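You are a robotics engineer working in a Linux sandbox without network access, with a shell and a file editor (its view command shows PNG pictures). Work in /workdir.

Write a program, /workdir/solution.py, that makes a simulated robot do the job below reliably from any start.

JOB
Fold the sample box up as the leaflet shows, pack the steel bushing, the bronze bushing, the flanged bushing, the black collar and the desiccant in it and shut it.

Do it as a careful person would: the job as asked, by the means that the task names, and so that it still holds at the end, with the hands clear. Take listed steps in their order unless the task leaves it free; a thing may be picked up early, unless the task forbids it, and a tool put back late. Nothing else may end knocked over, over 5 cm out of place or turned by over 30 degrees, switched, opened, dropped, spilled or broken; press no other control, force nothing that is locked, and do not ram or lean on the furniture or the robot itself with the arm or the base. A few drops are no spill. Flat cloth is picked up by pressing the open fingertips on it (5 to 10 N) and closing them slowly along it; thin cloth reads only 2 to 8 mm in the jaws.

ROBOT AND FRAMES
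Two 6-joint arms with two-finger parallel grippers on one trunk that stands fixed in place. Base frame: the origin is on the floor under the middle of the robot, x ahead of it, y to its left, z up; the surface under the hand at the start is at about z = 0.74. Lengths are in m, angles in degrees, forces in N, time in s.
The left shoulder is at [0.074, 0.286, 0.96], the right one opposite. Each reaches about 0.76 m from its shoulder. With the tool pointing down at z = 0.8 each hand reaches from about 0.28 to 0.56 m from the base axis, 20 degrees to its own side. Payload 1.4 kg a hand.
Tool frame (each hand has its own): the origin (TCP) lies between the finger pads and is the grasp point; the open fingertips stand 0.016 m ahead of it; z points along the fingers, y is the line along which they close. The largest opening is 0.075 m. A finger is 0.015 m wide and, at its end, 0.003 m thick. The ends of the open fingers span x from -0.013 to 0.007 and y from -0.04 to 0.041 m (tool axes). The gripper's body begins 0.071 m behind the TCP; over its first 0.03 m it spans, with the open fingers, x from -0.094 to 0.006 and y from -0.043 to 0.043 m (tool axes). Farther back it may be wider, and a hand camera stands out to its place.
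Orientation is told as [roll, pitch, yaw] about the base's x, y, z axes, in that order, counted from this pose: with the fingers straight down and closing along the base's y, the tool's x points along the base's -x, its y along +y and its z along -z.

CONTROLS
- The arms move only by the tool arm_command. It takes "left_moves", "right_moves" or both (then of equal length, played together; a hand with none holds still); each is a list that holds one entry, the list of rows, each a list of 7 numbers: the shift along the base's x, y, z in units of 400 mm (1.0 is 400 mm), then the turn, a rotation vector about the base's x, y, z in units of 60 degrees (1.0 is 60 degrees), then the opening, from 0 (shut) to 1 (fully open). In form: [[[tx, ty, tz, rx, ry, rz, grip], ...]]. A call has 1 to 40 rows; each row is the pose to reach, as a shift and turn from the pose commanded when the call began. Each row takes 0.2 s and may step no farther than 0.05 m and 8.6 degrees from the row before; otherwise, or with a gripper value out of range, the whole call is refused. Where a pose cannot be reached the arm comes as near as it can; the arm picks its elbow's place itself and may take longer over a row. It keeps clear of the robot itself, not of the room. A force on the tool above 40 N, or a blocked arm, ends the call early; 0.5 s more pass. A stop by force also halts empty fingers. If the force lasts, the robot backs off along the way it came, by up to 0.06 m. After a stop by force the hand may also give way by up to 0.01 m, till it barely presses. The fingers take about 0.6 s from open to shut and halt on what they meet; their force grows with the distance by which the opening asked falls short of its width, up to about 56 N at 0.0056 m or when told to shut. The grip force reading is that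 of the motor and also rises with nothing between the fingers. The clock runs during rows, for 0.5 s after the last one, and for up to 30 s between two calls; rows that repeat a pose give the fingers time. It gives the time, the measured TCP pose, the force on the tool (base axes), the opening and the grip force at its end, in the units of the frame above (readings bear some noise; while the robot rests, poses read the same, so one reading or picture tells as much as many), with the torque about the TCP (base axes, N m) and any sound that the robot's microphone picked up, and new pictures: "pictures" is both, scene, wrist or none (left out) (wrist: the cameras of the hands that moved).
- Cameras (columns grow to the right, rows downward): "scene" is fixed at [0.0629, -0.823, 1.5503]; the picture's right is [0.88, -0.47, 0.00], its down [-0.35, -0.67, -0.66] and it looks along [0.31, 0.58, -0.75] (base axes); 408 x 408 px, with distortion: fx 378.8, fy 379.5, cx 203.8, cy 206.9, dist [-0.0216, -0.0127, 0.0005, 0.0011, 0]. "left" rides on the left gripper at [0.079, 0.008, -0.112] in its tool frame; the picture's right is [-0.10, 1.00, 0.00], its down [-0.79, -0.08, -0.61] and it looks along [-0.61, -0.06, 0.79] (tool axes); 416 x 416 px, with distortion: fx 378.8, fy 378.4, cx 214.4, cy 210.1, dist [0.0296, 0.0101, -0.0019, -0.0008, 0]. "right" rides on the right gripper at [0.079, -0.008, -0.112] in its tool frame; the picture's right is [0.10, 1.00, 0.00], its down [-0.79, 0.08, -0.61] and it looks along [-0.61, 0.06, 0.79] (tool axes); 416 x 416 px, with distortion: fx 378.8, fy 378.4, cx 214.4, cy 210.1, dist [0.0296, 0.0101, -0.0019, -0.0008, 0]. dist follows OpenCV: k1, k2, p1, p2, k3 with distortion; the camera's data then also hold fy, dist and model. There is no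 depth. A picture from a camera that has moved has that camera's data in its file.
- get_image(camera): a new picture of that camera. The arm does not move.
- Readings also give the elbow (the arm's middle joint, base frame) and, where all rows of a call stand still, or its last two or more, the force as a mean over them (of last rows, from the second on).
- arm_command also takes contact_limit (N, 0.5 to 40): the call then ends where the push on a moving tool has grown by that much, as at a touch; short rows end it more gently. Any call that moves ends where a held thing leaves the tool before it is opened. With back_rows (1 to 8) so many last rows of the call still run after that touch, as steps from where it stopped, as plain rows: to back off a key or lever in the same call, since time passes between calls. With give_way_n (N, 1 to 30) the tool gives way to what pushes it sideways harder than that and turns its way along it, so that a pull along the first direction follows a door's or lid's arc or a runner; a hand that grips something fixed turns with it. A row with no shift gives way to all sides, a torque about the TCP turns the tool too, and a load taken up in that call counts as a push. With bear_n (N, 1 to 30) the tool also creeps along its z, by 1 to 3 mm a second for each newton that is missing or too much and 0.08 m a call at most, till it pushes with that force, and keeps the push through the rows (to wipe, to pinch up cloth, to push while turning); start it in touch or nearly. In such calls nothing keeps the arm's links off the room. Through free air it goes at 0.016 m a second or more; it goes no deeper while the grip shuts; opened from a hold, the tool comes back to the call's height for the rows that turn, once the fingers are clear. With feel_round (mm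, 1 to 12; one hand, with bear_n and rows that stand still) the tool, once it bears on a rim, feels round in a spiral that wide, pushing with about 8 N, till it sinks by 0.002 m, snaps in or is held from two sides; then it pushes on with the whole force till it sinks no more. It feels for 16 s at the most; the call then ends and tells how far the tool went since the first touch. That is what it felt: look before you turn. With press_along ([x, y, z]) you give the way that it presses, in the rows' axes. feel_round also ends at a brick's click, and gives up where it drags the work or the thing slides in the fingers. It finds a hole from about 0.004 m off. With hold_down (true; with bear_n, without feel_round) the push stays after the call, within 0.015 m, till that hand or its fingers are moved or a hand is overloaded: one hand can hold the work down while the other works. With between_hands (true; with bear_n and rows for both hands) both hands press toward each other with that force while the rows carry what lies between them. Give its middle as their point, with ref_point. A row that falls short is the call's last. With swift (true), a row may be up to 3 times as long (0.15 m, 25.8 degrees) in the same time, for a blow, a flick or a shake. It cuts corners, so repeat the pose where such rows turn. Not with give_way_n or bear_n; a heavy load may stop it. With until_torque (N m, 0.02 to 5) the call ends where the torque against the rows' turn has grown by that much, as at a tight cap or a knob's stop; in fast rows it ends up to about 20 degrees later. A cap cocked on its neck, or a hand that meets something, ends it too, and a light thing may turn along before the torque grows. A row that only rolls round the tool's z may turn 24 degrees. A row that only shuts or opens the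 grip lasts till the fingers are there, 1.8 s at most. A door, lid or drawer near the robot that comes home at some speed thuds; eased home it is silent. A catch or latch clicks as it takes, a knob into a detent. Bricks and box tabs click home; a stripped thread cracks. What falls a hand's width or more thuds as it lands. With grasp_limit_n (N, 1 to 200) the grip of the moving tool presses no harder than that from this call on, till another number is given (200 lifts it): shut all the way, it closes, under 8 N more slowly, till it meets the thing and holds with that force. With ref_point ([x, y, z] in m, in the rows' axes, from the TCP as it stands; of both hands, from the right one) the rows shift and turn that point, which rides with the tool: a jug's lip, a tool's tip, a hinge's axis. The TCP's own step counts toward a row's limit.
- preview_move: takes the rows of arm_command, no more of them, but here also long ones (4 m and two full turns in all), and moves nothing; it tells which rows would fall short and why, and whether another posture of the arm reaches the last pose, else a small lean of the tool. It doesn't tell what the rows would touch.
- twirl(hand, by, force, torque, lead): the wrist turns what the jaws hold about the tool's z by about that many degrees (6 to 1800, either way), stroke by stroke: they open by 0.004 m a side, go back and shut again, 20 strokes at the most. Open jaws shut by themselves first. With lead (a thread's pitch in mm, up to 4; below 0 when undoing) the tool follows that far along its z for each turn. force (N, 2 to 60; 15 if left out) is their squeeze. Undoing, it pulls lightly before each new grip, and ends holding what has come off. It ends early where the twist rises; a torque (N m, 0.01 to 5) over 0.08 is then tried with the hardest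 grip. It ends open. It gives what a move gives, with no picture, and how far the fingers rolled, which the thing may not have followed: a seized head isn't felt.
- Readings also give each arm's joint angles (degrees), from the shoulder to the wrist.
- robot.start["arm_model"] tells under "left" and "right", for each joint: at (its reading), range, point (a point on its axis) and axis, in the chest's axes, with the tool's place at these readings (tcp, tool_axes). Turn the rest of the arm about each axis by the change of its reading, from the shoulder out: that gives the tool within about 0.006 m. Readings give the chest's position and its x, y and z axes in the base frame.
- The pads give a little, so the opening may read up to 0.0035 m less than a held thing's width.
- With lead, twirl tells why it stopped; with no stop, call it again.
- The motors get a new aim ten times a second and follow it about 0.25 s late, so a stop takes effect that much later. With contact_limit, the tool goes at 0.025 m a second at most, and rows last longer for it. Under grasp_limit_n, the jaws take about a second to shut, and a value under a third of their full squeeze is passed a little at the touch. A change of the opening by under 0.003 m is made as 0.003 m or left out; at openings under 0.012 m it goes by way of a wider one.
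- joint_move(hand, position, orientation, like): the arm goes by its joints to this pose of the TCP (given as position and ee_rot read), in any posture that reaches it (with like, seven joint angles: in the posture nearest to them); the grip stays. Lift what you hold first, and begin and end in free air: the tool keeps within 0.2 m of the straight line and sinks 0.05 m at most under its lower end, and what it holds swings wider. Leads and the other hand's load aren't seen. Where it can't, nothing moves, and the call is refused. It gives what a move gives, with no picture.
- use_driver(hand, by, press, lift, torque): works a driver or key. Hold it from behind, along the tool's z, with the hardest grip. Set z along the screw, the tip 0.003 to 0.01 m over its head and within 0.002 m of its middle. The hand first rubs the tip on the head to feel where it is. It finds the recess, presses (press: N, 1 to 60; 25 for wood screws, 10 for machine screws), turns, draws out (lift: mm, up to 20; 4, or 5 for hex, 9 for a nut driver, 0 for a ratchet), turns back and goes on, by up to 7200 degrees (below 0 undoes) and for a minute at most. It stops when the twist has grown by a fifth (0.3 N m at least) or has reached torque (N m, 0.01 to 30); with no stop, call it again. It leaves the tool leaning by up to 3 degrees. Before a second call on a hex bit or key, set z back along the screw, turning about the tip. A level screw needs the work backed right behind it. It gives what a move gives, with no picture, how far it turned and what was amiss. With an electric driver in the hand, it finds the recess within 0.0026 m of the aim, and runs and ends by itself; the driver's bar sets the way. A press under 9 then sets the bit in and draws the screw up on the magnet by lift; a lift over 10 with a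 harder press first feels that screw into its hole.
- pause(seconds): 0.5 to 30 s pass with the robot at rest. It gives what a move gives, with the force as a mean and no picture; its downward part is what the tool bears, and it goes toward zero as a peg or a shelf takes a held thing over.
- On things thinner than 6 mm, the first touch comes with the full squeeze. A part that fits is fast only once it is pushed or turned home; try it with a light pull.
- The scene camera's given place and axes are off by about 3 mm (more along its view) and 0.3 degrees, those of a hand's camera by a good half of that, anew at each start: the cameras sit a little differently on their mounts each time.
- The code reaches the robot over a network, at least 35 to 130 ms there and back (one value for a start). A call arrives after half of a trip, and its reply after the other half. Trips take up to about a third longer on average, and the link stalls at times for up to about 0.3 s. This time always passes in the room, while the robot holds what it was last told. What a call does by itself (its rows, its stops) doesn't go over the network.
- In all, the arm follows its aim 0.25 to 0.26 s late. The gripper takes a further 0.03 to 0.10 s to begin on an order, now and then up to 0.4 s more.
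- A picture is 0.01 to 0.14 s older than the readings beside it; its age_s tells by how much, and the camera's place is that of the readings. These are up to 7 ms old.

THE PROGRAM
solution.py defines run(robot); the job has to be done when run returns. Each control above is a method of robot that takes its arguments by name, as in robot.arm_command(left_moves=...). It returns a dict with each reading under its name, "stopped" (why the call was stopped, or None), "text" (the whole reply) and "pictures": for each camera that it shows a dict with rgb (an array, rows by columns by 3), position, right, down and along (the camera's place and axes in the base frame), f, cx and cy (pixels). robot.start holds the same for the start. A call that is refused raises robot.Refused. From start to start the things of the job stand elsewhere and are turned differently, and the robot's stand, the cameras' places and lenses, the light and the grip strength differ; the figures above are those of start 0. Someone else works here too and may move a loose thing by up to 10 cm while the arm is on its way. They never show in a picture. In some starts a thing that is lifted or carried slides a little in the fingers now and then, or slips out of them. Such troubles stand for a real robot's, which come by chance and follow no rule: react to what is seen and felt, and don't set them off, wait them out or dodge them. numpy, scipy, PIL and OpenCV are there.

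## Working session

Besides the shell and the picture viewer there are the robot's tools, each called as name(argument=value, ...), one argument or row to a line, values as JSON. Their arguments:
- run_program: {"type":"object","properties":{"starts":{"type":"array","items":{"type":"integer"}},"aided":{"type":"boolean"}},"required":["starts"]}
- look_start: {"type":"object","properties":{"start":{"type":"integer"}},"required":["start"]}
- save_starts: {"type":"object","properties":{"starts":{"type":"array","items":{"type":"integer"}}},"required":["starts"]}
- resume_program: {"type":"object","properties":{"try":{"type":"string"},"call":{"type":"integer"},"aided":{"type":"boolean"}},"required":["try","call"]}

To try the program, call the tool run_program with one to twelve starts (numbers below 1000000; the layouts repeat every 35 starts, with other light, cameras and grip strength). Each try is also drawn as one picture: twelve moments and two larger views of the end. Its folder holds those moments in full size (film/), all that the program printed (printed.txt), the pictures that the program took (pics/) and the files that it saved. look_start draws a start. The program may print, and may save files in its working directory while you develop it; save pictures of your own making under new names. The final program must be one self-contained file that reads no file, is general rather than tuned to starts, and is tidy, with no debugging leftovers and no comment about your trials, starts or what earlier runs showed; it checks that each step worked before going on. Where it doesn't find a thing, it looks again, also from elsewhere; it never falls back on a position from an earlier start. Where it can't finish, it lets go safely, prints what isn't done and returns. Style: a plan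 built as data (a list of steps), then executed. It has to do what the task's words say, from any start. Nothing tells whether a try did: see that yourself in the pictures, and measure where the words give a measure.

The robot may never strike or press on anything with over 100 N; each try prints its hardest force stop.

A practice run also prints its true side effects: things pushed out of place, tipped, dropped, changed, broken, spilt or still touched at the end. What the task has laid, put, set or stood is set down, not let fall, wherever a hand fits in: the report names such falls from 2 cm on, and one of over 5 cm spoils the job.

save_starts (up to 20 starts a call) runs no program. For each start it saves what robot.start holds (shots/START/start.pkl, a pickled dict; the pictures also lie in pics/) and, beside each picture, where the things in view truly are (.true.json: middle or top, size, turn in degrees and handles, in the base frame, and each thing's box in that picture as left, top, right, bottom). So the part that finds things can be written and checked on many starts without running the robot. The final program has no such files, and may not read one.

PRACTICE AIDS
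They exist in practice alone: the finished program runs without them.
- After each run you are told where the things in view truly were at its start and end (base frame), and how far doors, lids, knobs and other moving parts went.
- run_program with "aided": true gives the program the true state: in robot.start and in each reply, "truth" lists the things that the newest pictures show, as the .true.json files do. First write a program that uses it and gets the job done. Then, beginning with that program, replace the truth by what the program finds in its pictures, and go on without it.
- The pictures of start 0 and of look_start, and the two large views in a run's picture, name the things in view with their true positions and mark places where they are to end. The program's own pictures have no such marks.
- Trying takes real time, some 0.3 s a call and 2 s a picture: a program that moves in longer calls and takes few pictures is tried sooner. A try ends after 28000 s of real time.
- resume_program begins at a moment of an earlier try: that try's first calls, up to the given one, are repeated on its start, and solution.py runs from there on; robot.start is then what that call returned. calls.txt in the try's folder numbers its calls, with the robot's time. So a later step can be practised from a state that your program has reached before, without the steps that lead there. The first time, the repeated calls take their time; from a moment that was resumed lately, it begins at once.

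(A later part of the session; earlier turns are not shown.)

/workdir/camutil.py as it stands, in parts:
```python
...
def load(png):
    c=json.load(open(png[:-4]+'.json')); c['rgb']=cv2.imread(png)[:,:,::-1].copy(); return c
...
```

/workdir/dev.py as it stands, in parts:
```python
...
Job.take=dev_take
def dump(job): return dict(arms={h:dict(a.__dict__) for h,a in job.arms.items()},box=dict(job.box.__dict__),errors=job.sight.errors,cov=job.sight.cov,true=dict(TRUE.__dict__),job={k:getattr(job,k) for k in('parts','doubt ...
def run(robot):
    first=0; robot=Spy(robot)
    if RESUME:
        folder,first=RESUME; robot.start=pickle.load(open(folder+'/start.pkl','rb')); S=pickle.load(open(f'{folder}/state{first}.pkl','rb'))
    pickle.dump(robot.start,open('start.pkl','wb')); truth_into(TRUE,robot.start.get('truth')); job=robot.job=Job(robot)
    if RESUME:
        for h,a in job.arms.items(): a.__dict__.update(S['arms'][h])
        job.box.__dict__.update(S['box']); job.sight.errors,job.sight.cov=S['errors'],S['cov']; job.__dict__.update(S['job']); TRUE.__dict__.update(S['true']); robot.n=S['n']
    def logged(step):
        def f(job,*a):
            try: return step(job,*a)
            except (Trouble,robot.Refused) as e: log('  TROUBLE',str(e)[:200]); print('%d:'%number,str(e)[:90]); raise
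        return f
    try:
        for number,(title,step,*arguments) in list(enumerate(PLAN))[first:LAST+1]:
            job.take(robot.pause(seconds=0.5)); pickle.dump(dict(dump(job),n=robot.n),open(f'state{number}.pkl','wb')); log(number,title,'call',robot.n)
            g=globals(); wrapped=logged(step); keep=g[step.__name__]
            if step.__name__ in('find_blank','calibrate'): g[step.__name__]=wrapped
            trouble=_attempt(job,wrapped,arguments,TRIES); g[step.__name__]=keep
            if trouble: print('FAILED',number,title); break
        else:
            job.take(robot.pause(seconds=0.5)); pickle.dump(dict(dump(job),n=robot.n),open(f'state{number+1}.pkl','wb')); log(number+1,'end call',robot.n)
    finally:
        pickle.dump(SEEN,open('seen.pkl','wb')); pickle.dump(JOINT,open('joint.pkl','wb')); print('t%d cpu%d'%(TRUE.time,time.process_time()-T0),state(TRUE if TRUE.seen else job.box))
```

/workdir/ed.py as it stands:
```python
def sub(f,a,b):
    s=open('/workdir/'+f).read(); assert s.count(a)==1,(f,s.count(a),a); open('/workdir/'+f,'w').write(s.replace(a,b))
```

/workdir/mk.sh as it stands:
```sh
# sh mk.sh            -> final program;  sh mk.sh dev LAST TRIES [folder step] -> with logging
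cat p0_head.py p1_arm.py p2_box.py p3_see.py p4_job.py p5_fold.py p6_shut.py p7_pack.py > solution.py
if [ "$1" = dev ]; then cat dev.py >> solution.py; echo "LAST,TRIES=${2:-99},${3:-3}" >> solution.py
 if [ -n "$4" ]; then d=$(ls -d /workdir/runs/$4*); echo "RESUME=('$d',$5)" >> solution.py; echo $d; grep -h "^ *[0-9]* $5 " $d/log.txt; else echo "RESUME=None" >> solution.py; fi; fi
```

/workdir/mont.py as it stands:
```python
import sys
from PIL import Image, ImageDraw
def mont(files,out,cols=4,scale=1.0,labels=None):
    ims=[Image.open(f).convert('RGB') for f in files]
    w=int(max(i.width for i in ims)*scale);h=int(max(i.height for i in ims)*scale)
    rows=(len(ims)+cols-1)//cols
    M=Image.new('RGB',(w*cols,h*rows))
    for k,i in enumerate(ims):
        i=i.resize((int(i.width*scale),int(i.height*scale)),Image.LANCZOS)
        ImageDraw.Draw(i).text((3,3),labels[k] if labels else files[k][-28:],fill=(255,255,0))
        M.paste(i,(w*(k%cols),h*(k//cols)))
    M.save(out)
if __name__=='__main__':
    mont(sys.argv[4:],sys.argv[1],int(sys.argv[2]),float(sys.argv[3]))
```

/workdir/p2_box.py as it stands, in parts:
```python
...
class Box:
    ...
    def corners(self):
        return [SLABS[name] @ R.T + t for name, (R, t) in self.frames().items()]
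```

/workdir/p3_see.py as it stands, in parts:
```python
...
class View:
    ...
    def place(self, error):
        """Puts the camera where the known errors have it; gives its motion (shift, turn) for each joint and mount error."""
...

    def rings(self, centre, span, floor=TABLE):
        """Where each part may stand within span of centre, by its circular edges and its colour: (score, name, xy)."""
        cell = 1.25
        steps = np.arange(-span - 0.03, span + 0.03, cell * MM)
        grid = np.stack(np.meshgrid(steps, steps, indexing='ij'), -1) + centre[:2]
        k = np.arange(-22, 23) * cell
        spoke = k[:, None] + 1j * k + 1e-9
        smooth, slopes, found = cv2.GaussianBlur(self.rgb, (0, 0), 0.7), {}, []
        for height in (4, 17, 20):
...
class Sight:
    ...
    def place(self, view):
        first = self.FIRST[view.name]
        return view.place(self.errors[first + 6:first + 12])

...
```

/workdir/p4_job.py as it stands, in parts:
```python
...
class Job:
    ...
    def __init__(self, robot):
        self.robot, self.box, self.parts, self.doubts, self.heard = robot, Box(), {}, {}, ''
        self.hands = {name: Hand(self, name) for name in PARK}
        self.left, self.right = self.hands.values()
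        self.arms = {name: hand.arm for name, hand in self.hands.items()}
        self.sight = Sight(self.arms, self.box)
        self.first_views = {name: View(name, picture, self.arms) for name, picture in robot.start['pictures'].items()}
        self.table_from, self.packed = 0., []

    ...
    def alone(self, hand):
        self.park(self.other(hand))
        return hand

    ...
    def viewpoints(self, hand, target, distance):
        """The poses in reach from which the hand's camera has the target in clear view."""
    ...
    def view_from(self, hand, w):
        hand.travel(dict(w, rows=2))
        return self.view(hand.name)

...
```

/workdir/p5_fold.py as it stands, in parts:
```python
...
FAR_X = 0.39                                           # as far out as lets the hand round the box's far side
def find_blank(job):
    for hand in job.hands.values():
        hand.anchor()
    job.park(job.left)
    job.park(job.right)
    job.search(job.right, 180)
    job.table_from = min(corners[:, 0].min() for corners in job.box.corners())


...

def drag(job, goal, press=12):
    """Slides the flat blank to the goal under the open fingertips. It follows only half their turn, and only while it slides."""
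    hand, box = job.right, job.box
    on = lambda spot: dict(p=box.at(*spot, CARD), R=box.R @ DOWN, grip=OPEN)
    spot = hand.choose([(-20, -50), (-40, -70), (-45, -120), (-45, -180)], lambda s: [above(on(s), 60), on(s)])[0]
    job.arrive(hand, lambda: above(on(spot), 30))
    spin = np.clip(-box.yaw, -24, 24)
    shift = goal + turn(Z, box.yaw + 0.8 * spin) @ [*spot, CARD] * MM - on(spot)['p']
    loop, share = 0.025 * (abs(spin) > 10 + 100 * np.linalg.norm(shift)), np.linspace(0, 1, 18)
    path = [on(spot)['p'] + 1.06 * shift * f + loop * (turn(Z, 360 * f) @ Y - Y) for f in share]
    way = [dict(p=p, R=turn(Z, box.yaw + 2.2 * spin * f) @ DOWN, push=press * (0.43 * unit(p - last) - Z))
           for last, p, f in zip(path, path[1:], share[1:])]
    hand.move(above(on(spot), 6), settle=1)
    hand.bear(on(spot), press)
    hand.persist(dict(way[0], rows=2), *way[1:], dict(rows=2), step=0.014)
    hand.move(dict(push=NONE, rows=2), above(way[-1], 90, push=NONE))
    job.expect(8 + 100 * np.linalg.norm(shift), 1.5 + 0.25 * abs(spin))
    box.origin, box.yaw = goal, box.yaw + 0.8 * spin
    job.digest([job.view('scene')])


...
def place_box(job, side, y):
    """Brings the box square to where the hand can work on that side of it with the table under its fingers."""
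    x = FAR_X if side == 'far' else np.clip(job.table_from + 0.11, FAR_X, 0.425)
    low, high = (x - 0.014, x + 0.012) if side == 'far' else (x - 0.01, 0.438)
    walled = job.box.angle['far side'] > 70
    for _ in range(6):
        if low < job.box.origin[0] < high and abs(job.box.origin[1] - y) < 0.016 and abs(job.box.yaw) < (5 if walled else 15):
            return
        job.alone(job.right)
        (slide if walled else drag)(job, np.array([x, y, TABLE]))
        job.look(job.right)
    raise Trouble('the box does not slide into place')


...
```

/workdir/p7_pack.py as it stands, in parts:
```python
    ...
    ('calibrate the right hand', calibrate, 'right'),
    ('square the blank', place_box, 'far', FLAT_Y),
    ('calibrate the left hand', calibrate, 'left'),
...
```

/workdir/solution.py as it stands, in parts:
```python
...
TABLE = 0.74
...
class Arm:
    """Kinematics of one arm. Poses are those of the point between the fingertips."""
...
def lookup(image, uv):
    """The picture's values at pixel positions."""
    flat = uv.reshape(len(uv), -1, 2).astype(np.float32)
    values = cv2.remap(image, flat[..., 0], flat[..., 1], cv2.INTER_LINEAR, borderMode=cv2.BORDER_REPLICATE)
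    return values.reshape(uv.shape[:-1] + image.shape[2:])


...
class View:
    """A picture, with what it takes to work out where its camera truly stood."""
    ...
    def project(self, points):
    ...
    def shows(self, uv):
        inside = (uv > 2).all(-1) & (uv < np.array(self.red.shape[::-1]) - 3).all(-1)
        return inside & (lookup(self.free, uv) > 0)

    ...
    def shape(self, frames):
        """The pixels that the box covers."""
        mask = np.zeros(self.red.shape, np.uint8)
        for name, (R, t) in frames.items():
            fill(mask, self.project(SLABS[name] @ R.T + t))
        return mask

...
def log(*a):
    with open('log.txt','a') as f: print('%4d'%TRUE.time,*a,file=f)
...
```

View /workdir/v/m.png

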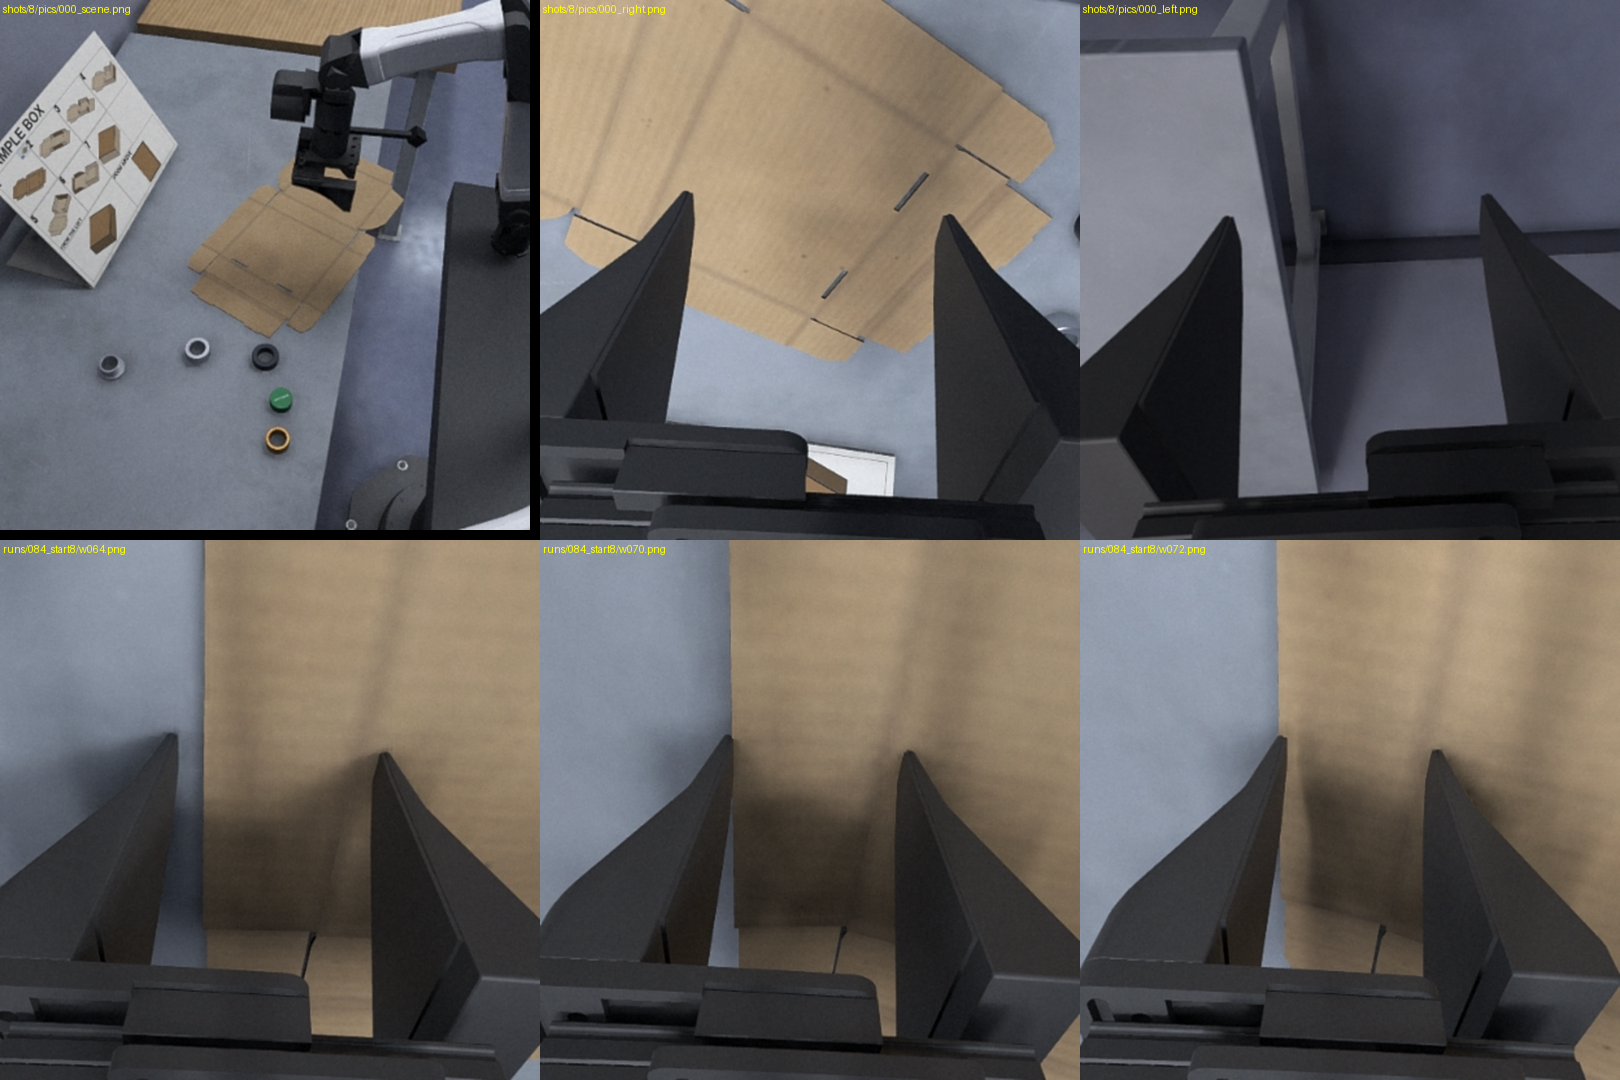

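```bash
cd /workdir && sh mk.sh && cat > t21.py <<'E'
import pickle,json,numpy as np,cv2
from solution import *
for s in range(35):
    st=pickle.load(open(f'shots/{s}/start.pkl','rb'))
    arms={h:Arm(st,h) for h in('left','right')}
    v=View('scene',st['pictures']['scene'],arms)
    xs=np.arange(0.12,0.40,0.002); ys=np.arange(-0.6,0.5,0.005)
    g=np.stack(np.meshgrid(xs,ys,indexing='ij'),-1); uv=v.project(np.dstack([g,np.full(g.shape[:2],TABLE)]))
    im=lookup(cv2.GaussianBlur(v.rgb,(0,0),0.7),uv); sh=v.shows(uv)
    d=np.linalg.norm(im[4:]-im[:-4],axis=2); ok=sh[4:]&sh[:-4]
    sc=(np.minimum(d,15)*ok).sum(1)/ok.sum(1).clip(30); x=xs[2:-2]
    pk=[k for k in range(1,len(sc)-1) if sc[k]>=sc[max(0,k-4):k+5].max()]
    pk.sort(key=lambda k:-sc[k])
    th={t['name']:t for t in json.load(open(f'shots/{s}/pics/000_scene.true.json'))['things']}
    ez=[t for n,t in th.items() if 'leaf' in n or 'easel' in n or 'stand' in n]
    print(s,' '.join('%.3f:%.1f'%(x[k],sc[k]) for k in pk[:3]),'| box',th['sample box']['centre'][:2],'|',[(t['centre'][:2],t['yaw']) for t in ez])
E
python3 t21.py
```

```text
0 0.198:15.0 0.200:15.0 0.202:15.0 | box [0.381, -0.292] | []
1 0.208:15.0 0.142:13.1 0.310:6.6 | box [0.434, -0.156] | []
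2 0.254:15.0 0.256:15.0 0.258:15.0 | box [0.512, -0.194] | []
3 0.306:13.6 0.288:10.9 0.218:10.5 | box [0.475, -0.254] | []
4 0.244:12.7 0.254:12.6 0.218:11.1 | box [0.405, -0.231] | []
5 0.150:13.5 0.286:11.4 0.306:11.3 | box [0.459, -0.147] | []
6 0.218:14.3 0.294:5.7 0.354:5.6 | box [0.402, -0.214] | []
7 0.168:14.1 0.310:13.3 0.224:9.4 | box [0.472, -0.131] | []
8 0.144:14.7 0.304:13.2 0.280:9.2 | box [0.463, -0.286] | []
9 0.218:15.0 0.150:14.9 0.314:9.1 | box [0.409, -0.196] | []
10 0.308:15.0 0.310:15.0 0.312:15.0 | box [0.488, -0.067] | []
11 0.254:15.0 0.256:15.0 0.258:15.0 | box [0.531, -0.161] | []
12 0.170:15.0 0.172:15.0 0.210:14.9 | box [0.437, -0.013] | []
13 0.196:15.0 0.198:15.0 0.210:15.0 | box [0.483, -0.102] | []
14 0.310:14.8 0.142:14.8 0.226:10.8 | box [0.529, -0.173] | []
15 0.302:15.0 0.304:15.0 0.306:15.0 | box [0.491, -0.295] | []
16 0.198:11.6 0.178:11.1 0.236:10.8 | box [0.337, -0.189] | []
17 0.256:14.8 0.170:14.7 0.342:4.9 | box [0.482, -0.277] | []
18 0.256:15.0 0.258:15.0 0.260:15.0 | box [0.44, -0.05] | []
19 0.262:12.9 0.200:9.2 0.324:9.0 | box [0.468, -0.227] | []
20 0.304:15.0 0.306:15.0 0.308:15.0 | box [0.46, -0.153] | []
21 0.162:15.0 0.300:13.8 0.386:4.3 | box [0.487, -0.2] | []
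22 0.154:13.4 0.304:12.4 0.328:6.0 | box [0.459, -0.203] | []
23 0.258:15.0 0.260:15.0 0.262:15.0 | box [0.421, -0.213] | []
24 0.206:14.9 0.342:5.8 0.316:5.3 | box [0.437, -0.227] | []
25 0.304:15.0 0.306:15.0 0.308:15.0 | box [0.498, -0.005] | []
26 0.208:15.0 0.210:15.0 0.212:15.0 | box [0.453, -0.253] | []
27 0.166:14.8 0.316:13.9 0.244:13.7 | box [0.508, -0.23] | []
28 0.154:15.0 0.156:15.0 0.158:15.0 | box [0.411, -0.188] | []
29 0.154:13.5 0.304:13.5 0.344:6.2 | box [0.478, -0.142] | []
30 0.302:15.0 0.188:11.3 0.340:6.1 | box [0.477, -0.087] | []
31 0.168:12.0 0.254:11.5 0.212:7.0 | box [0.414, -0.119] | []
32 0.208:14.9 0.288:6.8 0.244:5.9 | box [0.382, -0.256] | []
33 0.154:13.6 0.212:9.0 0.202:8.9 | box [0.369, -0.282] | []
34 0.248:14.7 0.186:11.4 0.292:7.3 | box [0.407, -0.271] | []
```

```bash
cd /workdir && cat > t21.py <<'E'
import pickle,json,numpy as np,cv2
from solution import *
ims=[]
for s in range(35):
    st=pickle.load(open(f'shots/{s}/start.pkl','rb'))
    arms={h:Arm(st,h) for h in('left','right')}
    v=View('scene',st['pictures']['scene'],arms)
    xs=np.arange(0.15,0.38,0.002); ys=np.arange(-0.5,0.4,0.005)
    g=np.stack(np.meshgrid(xs,ys,indexing='ij'),-1); uv=v.project(np.dstack([g,np.full(g.shape[:2],TABLE)]))
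    im=lookup(cv2.GaussianBlur(v.rgb,(0,0),0.7),uv); sh=v.shows(uv)&(lookup(v.warmth,uv)<0.25)
    d=np.linalg.norm(im[4:]-im[:-4],axis=2); ok=sh[4:]&sh[:-4]
    sc=np.array([np.percentile(a[b],35) if b.sum()>20 else 0 for a,b in zip(d,ok)]); x=xs[2:-2]
    pk=[k for k in range(1,len(sc)-1) if sc[k]>=sc[max(0,k-4):k+5].max() and sc[k]>3]
    print(s,' '.join('%.3f:%.1f'%(x[k],sc[k]) for k in pk[::-1][:4]))
    xs=np.arange(0.15,0.70,0.003); ys=np.arange(-0.6,0.4,0.003)
    g=np.stack(np.meshgrid(xs,ys,indexing='ij'),-1); uv=v.project(np.dstack([g,np.full(g.shape[:2],TABLE)]))
    im=lookup(v.rgb,uv).copy(); im[50,::4]=(255,0,0); im[133,::4]=(255,0,0)
    im=np.ascontiguousarray(im[::-1,::-1]).astype(np.uint8); cv2.putText(im,str(s),(3,14),0,.5,(255,255,0)); ims.append(im)
cv2.imwrite('v/m.png',np.vstack([np.hstack(ims[i*5:i*5+5]) for i in range(7)])[...,::-1])
E
python3 t21.py
```

```text
0 0.362:5.6 0.308:3.7 0.250:3.4 0.204:105.9
1 0.360:3.9 0.318:3.1 0.260:4.3 0.210:65.1
2 0.362:3.2 0.290:3.2 0.256:71.7 0.200:3.1
3 0.352:3.4 0.326:4.0 0.306:82.6 0.288:11.9
4 0.368:4.9 0.334:4.3 0.308:3.5 0.296:3.7
5 0.356:4.0 0.334:4.9 0.310:103.9 0.284:11.2
6 0.214:131.1
7 0.314:90.6 0.224:7.8 0.208:6.0 0.166:48.3
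8 0.368:3.4 0.306:53.8 0.282:7.6 0.254:5.1
9 0.352:3.2 0.340:3.5 0.310:6.3 0.288:4.5
10 0.312:91.9 0.254:3.7 0.182:12.0
11 0.354:3.1 0.254:70.8 0.190:9.0 0.156:33.7
12 0.366:7.8 0.342:5.6 0.326:8.0 0.290:4.0
13 0.354:3.5 0.324:4.0 0.314:4.0 0.292:3.2
14 0.310:66.7 0.272:4.5 0.256:6.1 0.226:9.6
15 0.304:63.3 0.224:4.3 0.186:5.1
16 0.362:7.2 0.296:3.2 0.234:7.5 0.212:113.8
17 0.256:34.7 0.172:20.7
18 0.370:4.5 0.278:4.0 0.262:116.0 0.184:13.8
19 0.314:3.5 0.256:113.4 0.200:13.1
20 0.310:95.6 0.194:6.5
21 0.300:22.0 0.160:103.9
22 0.304:15.7
23 0.354:8.2 0.336:3.6 0.324:3.4 0.312:5.9
24 0.318:4.3 0.212:82.4
25 0.306:68.4 0.292:5.1 0.254:4.7 0.210:3.6
26 0.302:4.9 0.214:115.9
27 0.316:24.3 0.268:8.4 0.242:28.7 0.164:216.4
28 0.372:5.0 0.260:39.1 0.222:3.5 0.210:4.4
29 0.368:3.4 0.352:3.6 0.304:65.7 0.218:3.1
30 0.302:57.2 0.188:15.8
31 0.370:4.2 0.360:3.8 0.318:3.1 0.256:98.1
32 0.300:3.1 0.276:3.1 0.206:71.4
33 0.284:10.1 0.270:4.9 0.204:8.9 0.156:70.8
34 0.306:5.4 0.290:5.4 0.248:28.8 0.228:4.1
```

View /workdir/v/m.png

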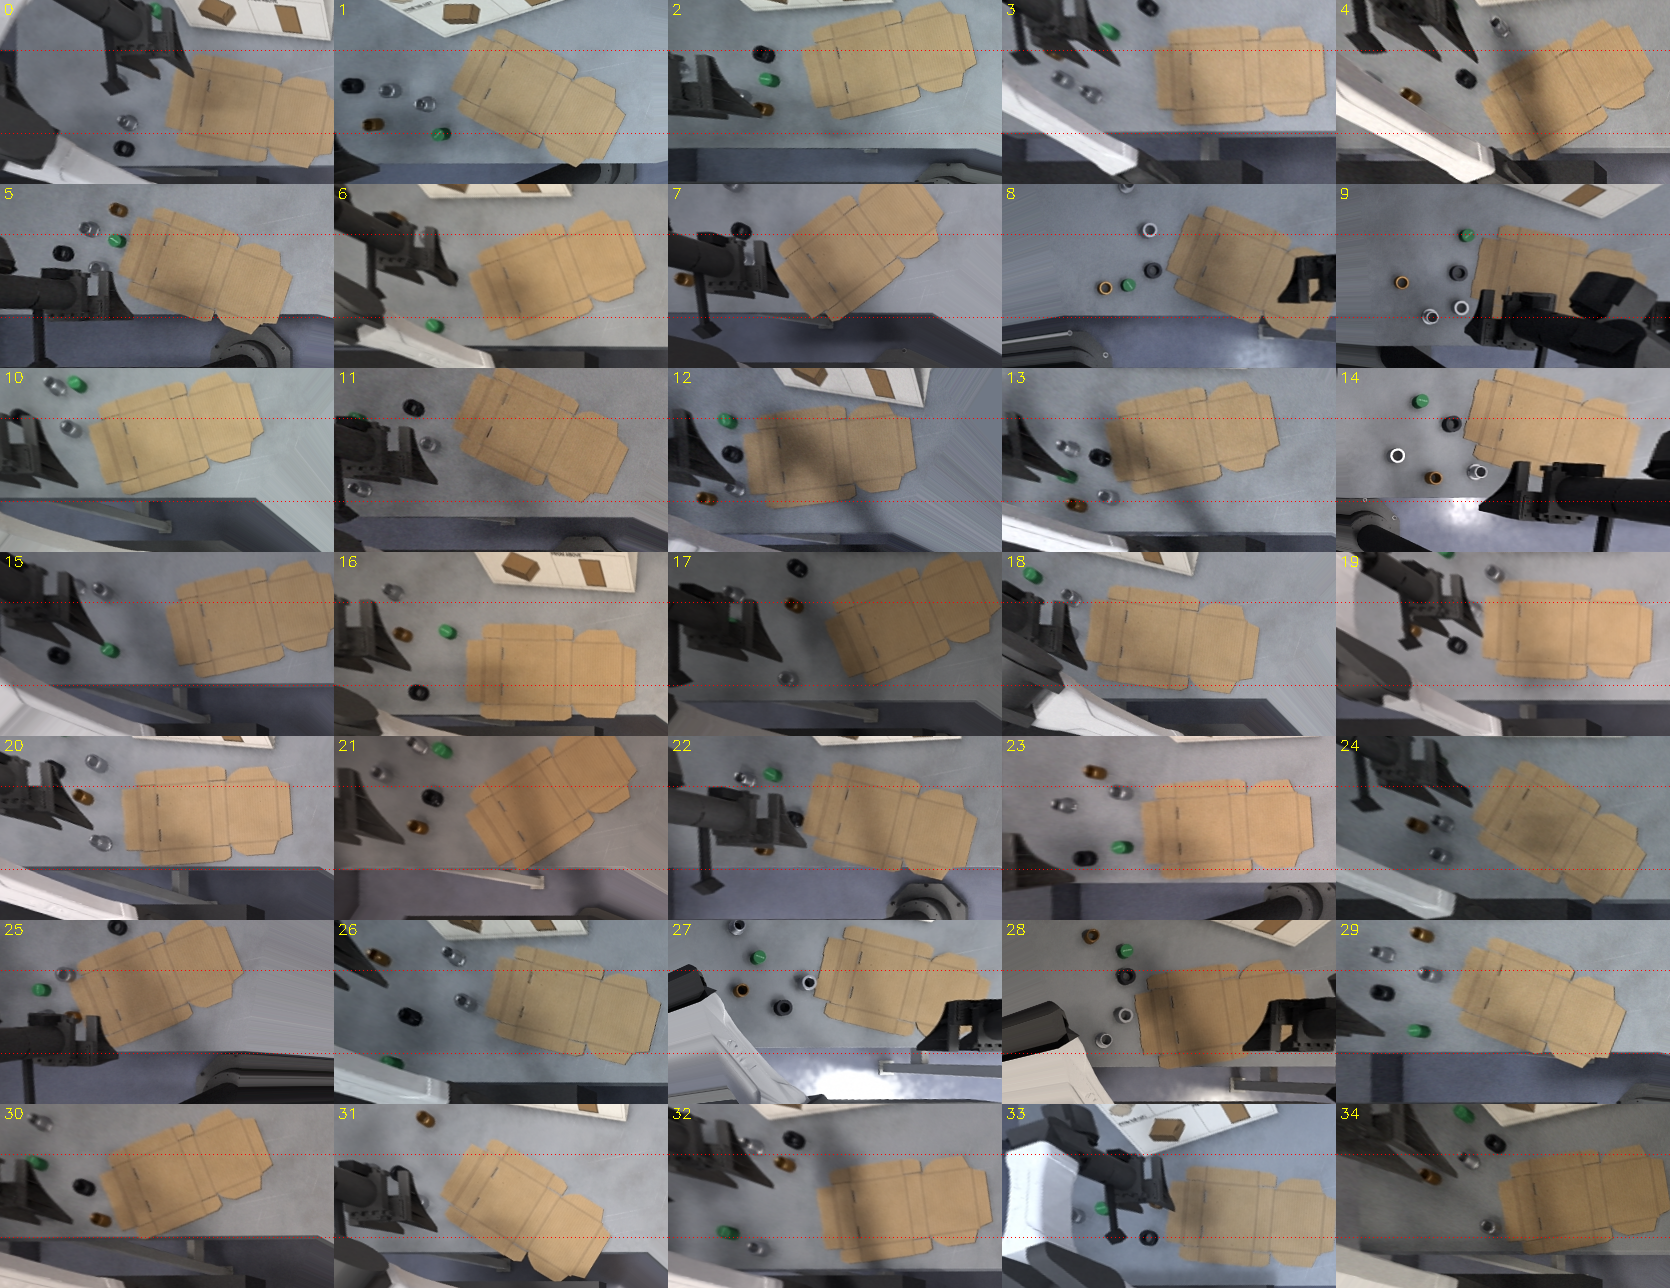

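```bash
cd /workdir && cat > t21.py <<'E'
import pickle,json,numpy as np,cv2
from solution import *
for s in range(35):
    st=pickle.load(open(f'shots/{s}/start.pkl','rb'))
    arms={h:Arm(st,h) for h in('left','right')}
    v=View('scene',st['pictures']['scene'],arms)
    xs=np.arange(0.15,0.38,0.002); ys=np.arange(-0.5,0.4,0.005)
    g=np.stack(np.meshgrid(xs,ys,indexing='ij'),-1); uv=v.project(np.dstack([g,np.full(g.shape[:2],TABLE)]))
    im=cv2.blur(lookup(np.log(v.rgb+10),uv),(9,2)); sh=cv2.erode((v.shows(uv)&(lookup(v.warmth,uv)<0.25)).astype(np.uint8),np.ones((5,9),np.uint8))>0
    d=np.linalg.norm(im[4:]-im[:-4],axis=2)*100; ok=sh[2:-2]
    sc=np.array([np.percentile(a[b],35) if b.sum()>20 else 0 for a,b in zip(d,ok)]); x=xs[2:-2]
    pk=[k for k in range(1,len(sc)-1) if sc[k]>=sc[max(0,k-4):k+5].max() and sc[k]>3]
    print(s,' '.join('%.3f:%.1f'%(x[k],sc[k]) for k in pk[::-1][:4]))
E
python3 t21.py
```

```text
0 0.358:5.7 0.310:3.9 0.204:120.7 0.172:14.3
1 0.362:3.4 0.350:3.1 0.254:4.0 0.212:59.4
2 0.258:74.7 0.202:3.2 0.156:52.7
3 0.306:73.2 0.288:15.7 0.216:12.0
4 0.258:44.5 0.242:74.5 0.220:10.5 0.188:3.1
5 0.310:120.7 0.288:13.3 0.242:3.7 0.208:3.1
6 0.214:150.2
7 0.314:129.7 0.224:13.8 0.166:73.5
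8 0.306:50.7 0.276:8.5 0.254:4.4
9 0.368:3.7 0.340:3.4 0.318:6.5 0.286:4.1
10 0.312:95.2 0.256:5.4 0.242:5.3 0.184:17.8
11 0.256:80.7 0.222:3.5 0.188:15.9 0.156:60.4
12 0.326:8.9 0.284:3.3 0.206:61.8 0.172:99.9
13 0.210:66.9 0.198:59.3 0.174:3.2
14 0.310:45.7 0.252:5.0 0.226:6.3 0.204:4.9
15 0.306:69.8 0.248:3.3 0.226:6.5 0.188:9.6
16 0.360:5.7 0.300:4.2 0.262:3.4 0.236:5.2
17 0.256:48.4 0.172:52.5
18 0.262:125.1 0.230:4.0 0.186:22.1
19 0.256:112.0 0.200:15.6
20 0.310:97.0 0.296:18.8 0.214:3.6 0.196:12.8
21 0.300:20.2 0.162:150.3
22 0.306:14.8
23 0.350:30.0 0.334:5.2 0.260:73.3 0.228:3.3
24 0.368:3.3 0.320:3.6 0.214:131.2 0.194:4.9
25 0.308:65.5 0.260:4.9 0.236:3.2 0.212:3.4
26 0.304:4.3 0.214:136.9
27 0.316:14.9 0.292:3.3 0.270:6.3 0.248:12.9
28 0.260:34.8 0.210:3.1 0.188:9.3 0.158:156.9
29 0.306:66.1 0.222:3.3 0.156:49.1
30 0.304:71.2 0.242:3.2 0.230:3.7 0.188:29.5
31 0.256:94.2 0.168:12.1
32 0.206:67.0 0.184:11.9
33 0.282:17.6 0.196:7.8 0.158:85.2
34 0.306:5.8 0.290:6.5 0.248:37.4 0.226:4.9
```

```bash
cd /workdir && cat > t21.py <<'E'
import pickle,json,numpy as np,cv2
from solution import *
for s in range(35):
  st=pickle.load(open(f'shots/{s}/start.pkl','rb'))
  arms={h:Arm(st,h) for h in('left','right')}; out=''
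  for cam in('left','right'):
    v=View(cam,st['pictures'][cam],arms)
    xs=np.arange(0.15,0.38,0.002); ys=np.arange(-0.5,0.4,0.005)
    g=np.stack(np.meshgrid(xs,ys,indexing='ij'),-1); uv=v.project(np.dstack([g,np.full(g.shape[:2],TABLE)]))
    im=cv2.blur(lookup(np.log(v.rgb+10),uv),(5,2)); sh=cv2.erode((v.shows(uv)&(lookup(v.warmth,uv)<0.25)).astype(np.uint8),np.ones((5,5),np.uint8))>0
    d=np.linalg.norm(im[4:]-im[:-4],axis=2)*100; ok=sh[2:-2]
    sc=np.array([np.percentile(a[b],35) if b.sum()>10 else 0 for a,b in zip(d,ok)]); x=xs[2:-2]
    pk=[k for k in range(1,len(sc)-1) if sc[k]>=sc[max(0,k-4):k+5].max() and sc[k]>7]
    out+=' | '+' '.join('%.3f:%.0f'%(x[k],sc[k]) for k in pk[::-1][:3])
  print(s,out)
E
python3 t21.py;  python3 mont.py v/m.png 4 0.9 shots/{21,22,27,33}/pics/000_left.png shots/{21,22,27,33}/pics/000_scene.png
```

```text
0  |  | 
1  | 0.358:8 | 0.342:7 0.250:8
2  | 0.268:12 | 0.290:7
3  | 0.314:89 | 
4  | 0.256:73 | 
5  | 0.310:129 | 0.314:112
6  |  | 
7  | 0.316:116 0.292:8 0.246:11 | 0.300:103
8  | 0.288:21 0.278:21 | 0.328:9
9  |  | 
10  |  | 0.298:106 0.252:7
11  |  | 
12  |  | 0.310:27
13  |  | 
14  | 0.298:8 | 0.310:65
15  | 0.318:90 | 0.312:72
16  |  | 
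17  |  | 
18  |  | 0.260:31
19  | 0.260:116 | 
20  |  | 0.336:9 0.294:89
21  |  | 0.302:47 0.284:11
22  | 0.300:23 | 
23  | 0.276:55 | 0.338:35
24  |  | 
25  |  | 0.296:85
26  |  | 
27  |  | 0.298:36 0.276:11
28  | 0.254:62 | 
29  | 0.316:89 | 0.304:95
30  | 0.310:73 0.292:10 | 0.318:92 0.278:7
31  |  | 0.264:105
32  |  | 
33  |  | 
34  | 0.302:8 | 
```

View /workdir/v/m.png

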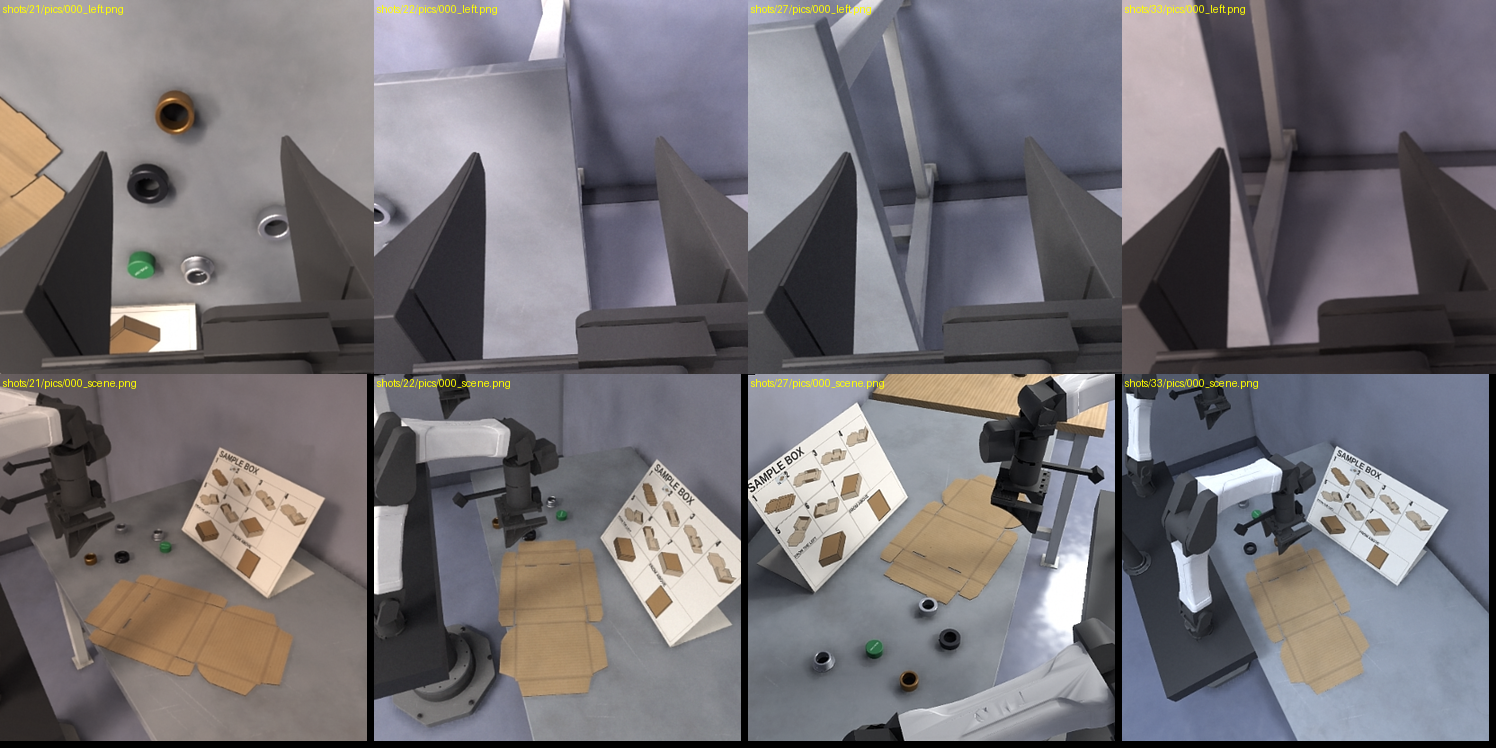

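```bash
cd /workdir && cat > e.py <<'E'
from ed import sub
sub('p3_see.py','''    def rings(self, centre''','''    def steps_along(self, xs):
        """For each x, how sharply the colour changes all along that line on the table's plane; nan where it is not seen."""
        grid = np.stack(np.meshgrid(xs, np.arange(-0.6, 0.4, 0.005), [TABLE], indexing='ij'), -1)[:, :, 0]
        uv = self.project(grid)
        plane = cv2.blur(lookup(np.log(self.rgb + 10), uv), (7, 2))
        bare = cv2.erode(np.uint8(self.shows(uv) & (lookup(self.warmth, uv) < 0.25)), np.ones((5, 7), np.uint8)) > 0
        change = np.linalg.norm(np.roll(plane, 2, 0) - np.roll(plane, -2, 0), axis=2)
        change[:2] = change[-2:] = 0
        return np.array([np.percentile(row[seen], 35) if seen.sum() > 12 else np.nan for row, seen in zip(change, bare)])

    def rings(self, centre''')
sub('p4_job.py','self.table_from, self.packed = 0., []','self.table_edge, self.packed = 0., []')
sub('dev.py',"'table_from'","'table_edge'")
sub('p5_fold.py','''    job.table_from = min(corners[:, 0].min() for corners in job.box.corners())
''','')
sub('p5_fold.py','''def drag(job''','''def find_table_edge(job):
    """The table ends at the first line toward the robot along which most of the pictures change colour."""
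    hand, xs = job.alone(job.right), np.arange(0.36, 0.22, -0.002)
    poses = [next(job.viewpoints(hand, np.array([0.3, y, TABLE]), 0.32), None) for y in (-0.4, -0.2, 0)]
    views = [job.view_from(hand, w) for w in poses if w] + [job.view('scene')]
    for view in views:
        job.sight.place(view)
    steps = np.array([view.steps_along(xs) for view in views])
    votes = cv2.dilate(np.uint8(steps > 0.1), np.ones((1, 7), np.uint8)).sum(0)
    edge = votes > np.isfinite(steps).sum(0) / 2
    job.table_edge = xs[np.argmax(edge)] - 0.01 if edge.any() else xs[-1]


def drag(job''')
sub('p5_fold.py','''    x = FAR_X if side == 'far' else np.clip(job.table_from + 0.11, FAR_X, 0.425)
    low, high = (x - 0.014, x + 0.012) if side == 'far' else (x - 0.01, 0.438)
''','''    x = FAR_X if side == 'far' else np.clip(job.table_edge + 0.127, FAR_X, 0.445)
''')
sub('p5_fold.py','if low < job.box.origin[0] < high and','if abs(job.box.origin[0] - x) < 0.013 and')
sub('p7_pack.py',"""    ('square the blank',""","""    ("find the table's edge", find_table_edge),
    ('square the blank',""")
sub('dev.py',"""log(number,title,'call',robot.n)""","""log(number,title,'call',robot.n,'edge %.3f'%job.table_edge if number==3 else '')""")
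E
python3 e.py && sh mk.sh && python3 dry.py 0 8 21 2>&1 | tail -8; sh mk.sh dev 15 2
```

```text
   carry black collar left 0 [0.52 0.12] True
   reach (0, 1) 16 18
   carry flanged bushing left 50 [ 0.46 -0.06] True
8 done t1295 n529 p74 cpu13
   reach (0, 1) 17 18
   carry flanged bushing left 38 [ 0.36 -0.06] True
   carry desiccant left 38 [ 0.36 -0.06] True
21 done t1323 n545 p76 cpu14
```

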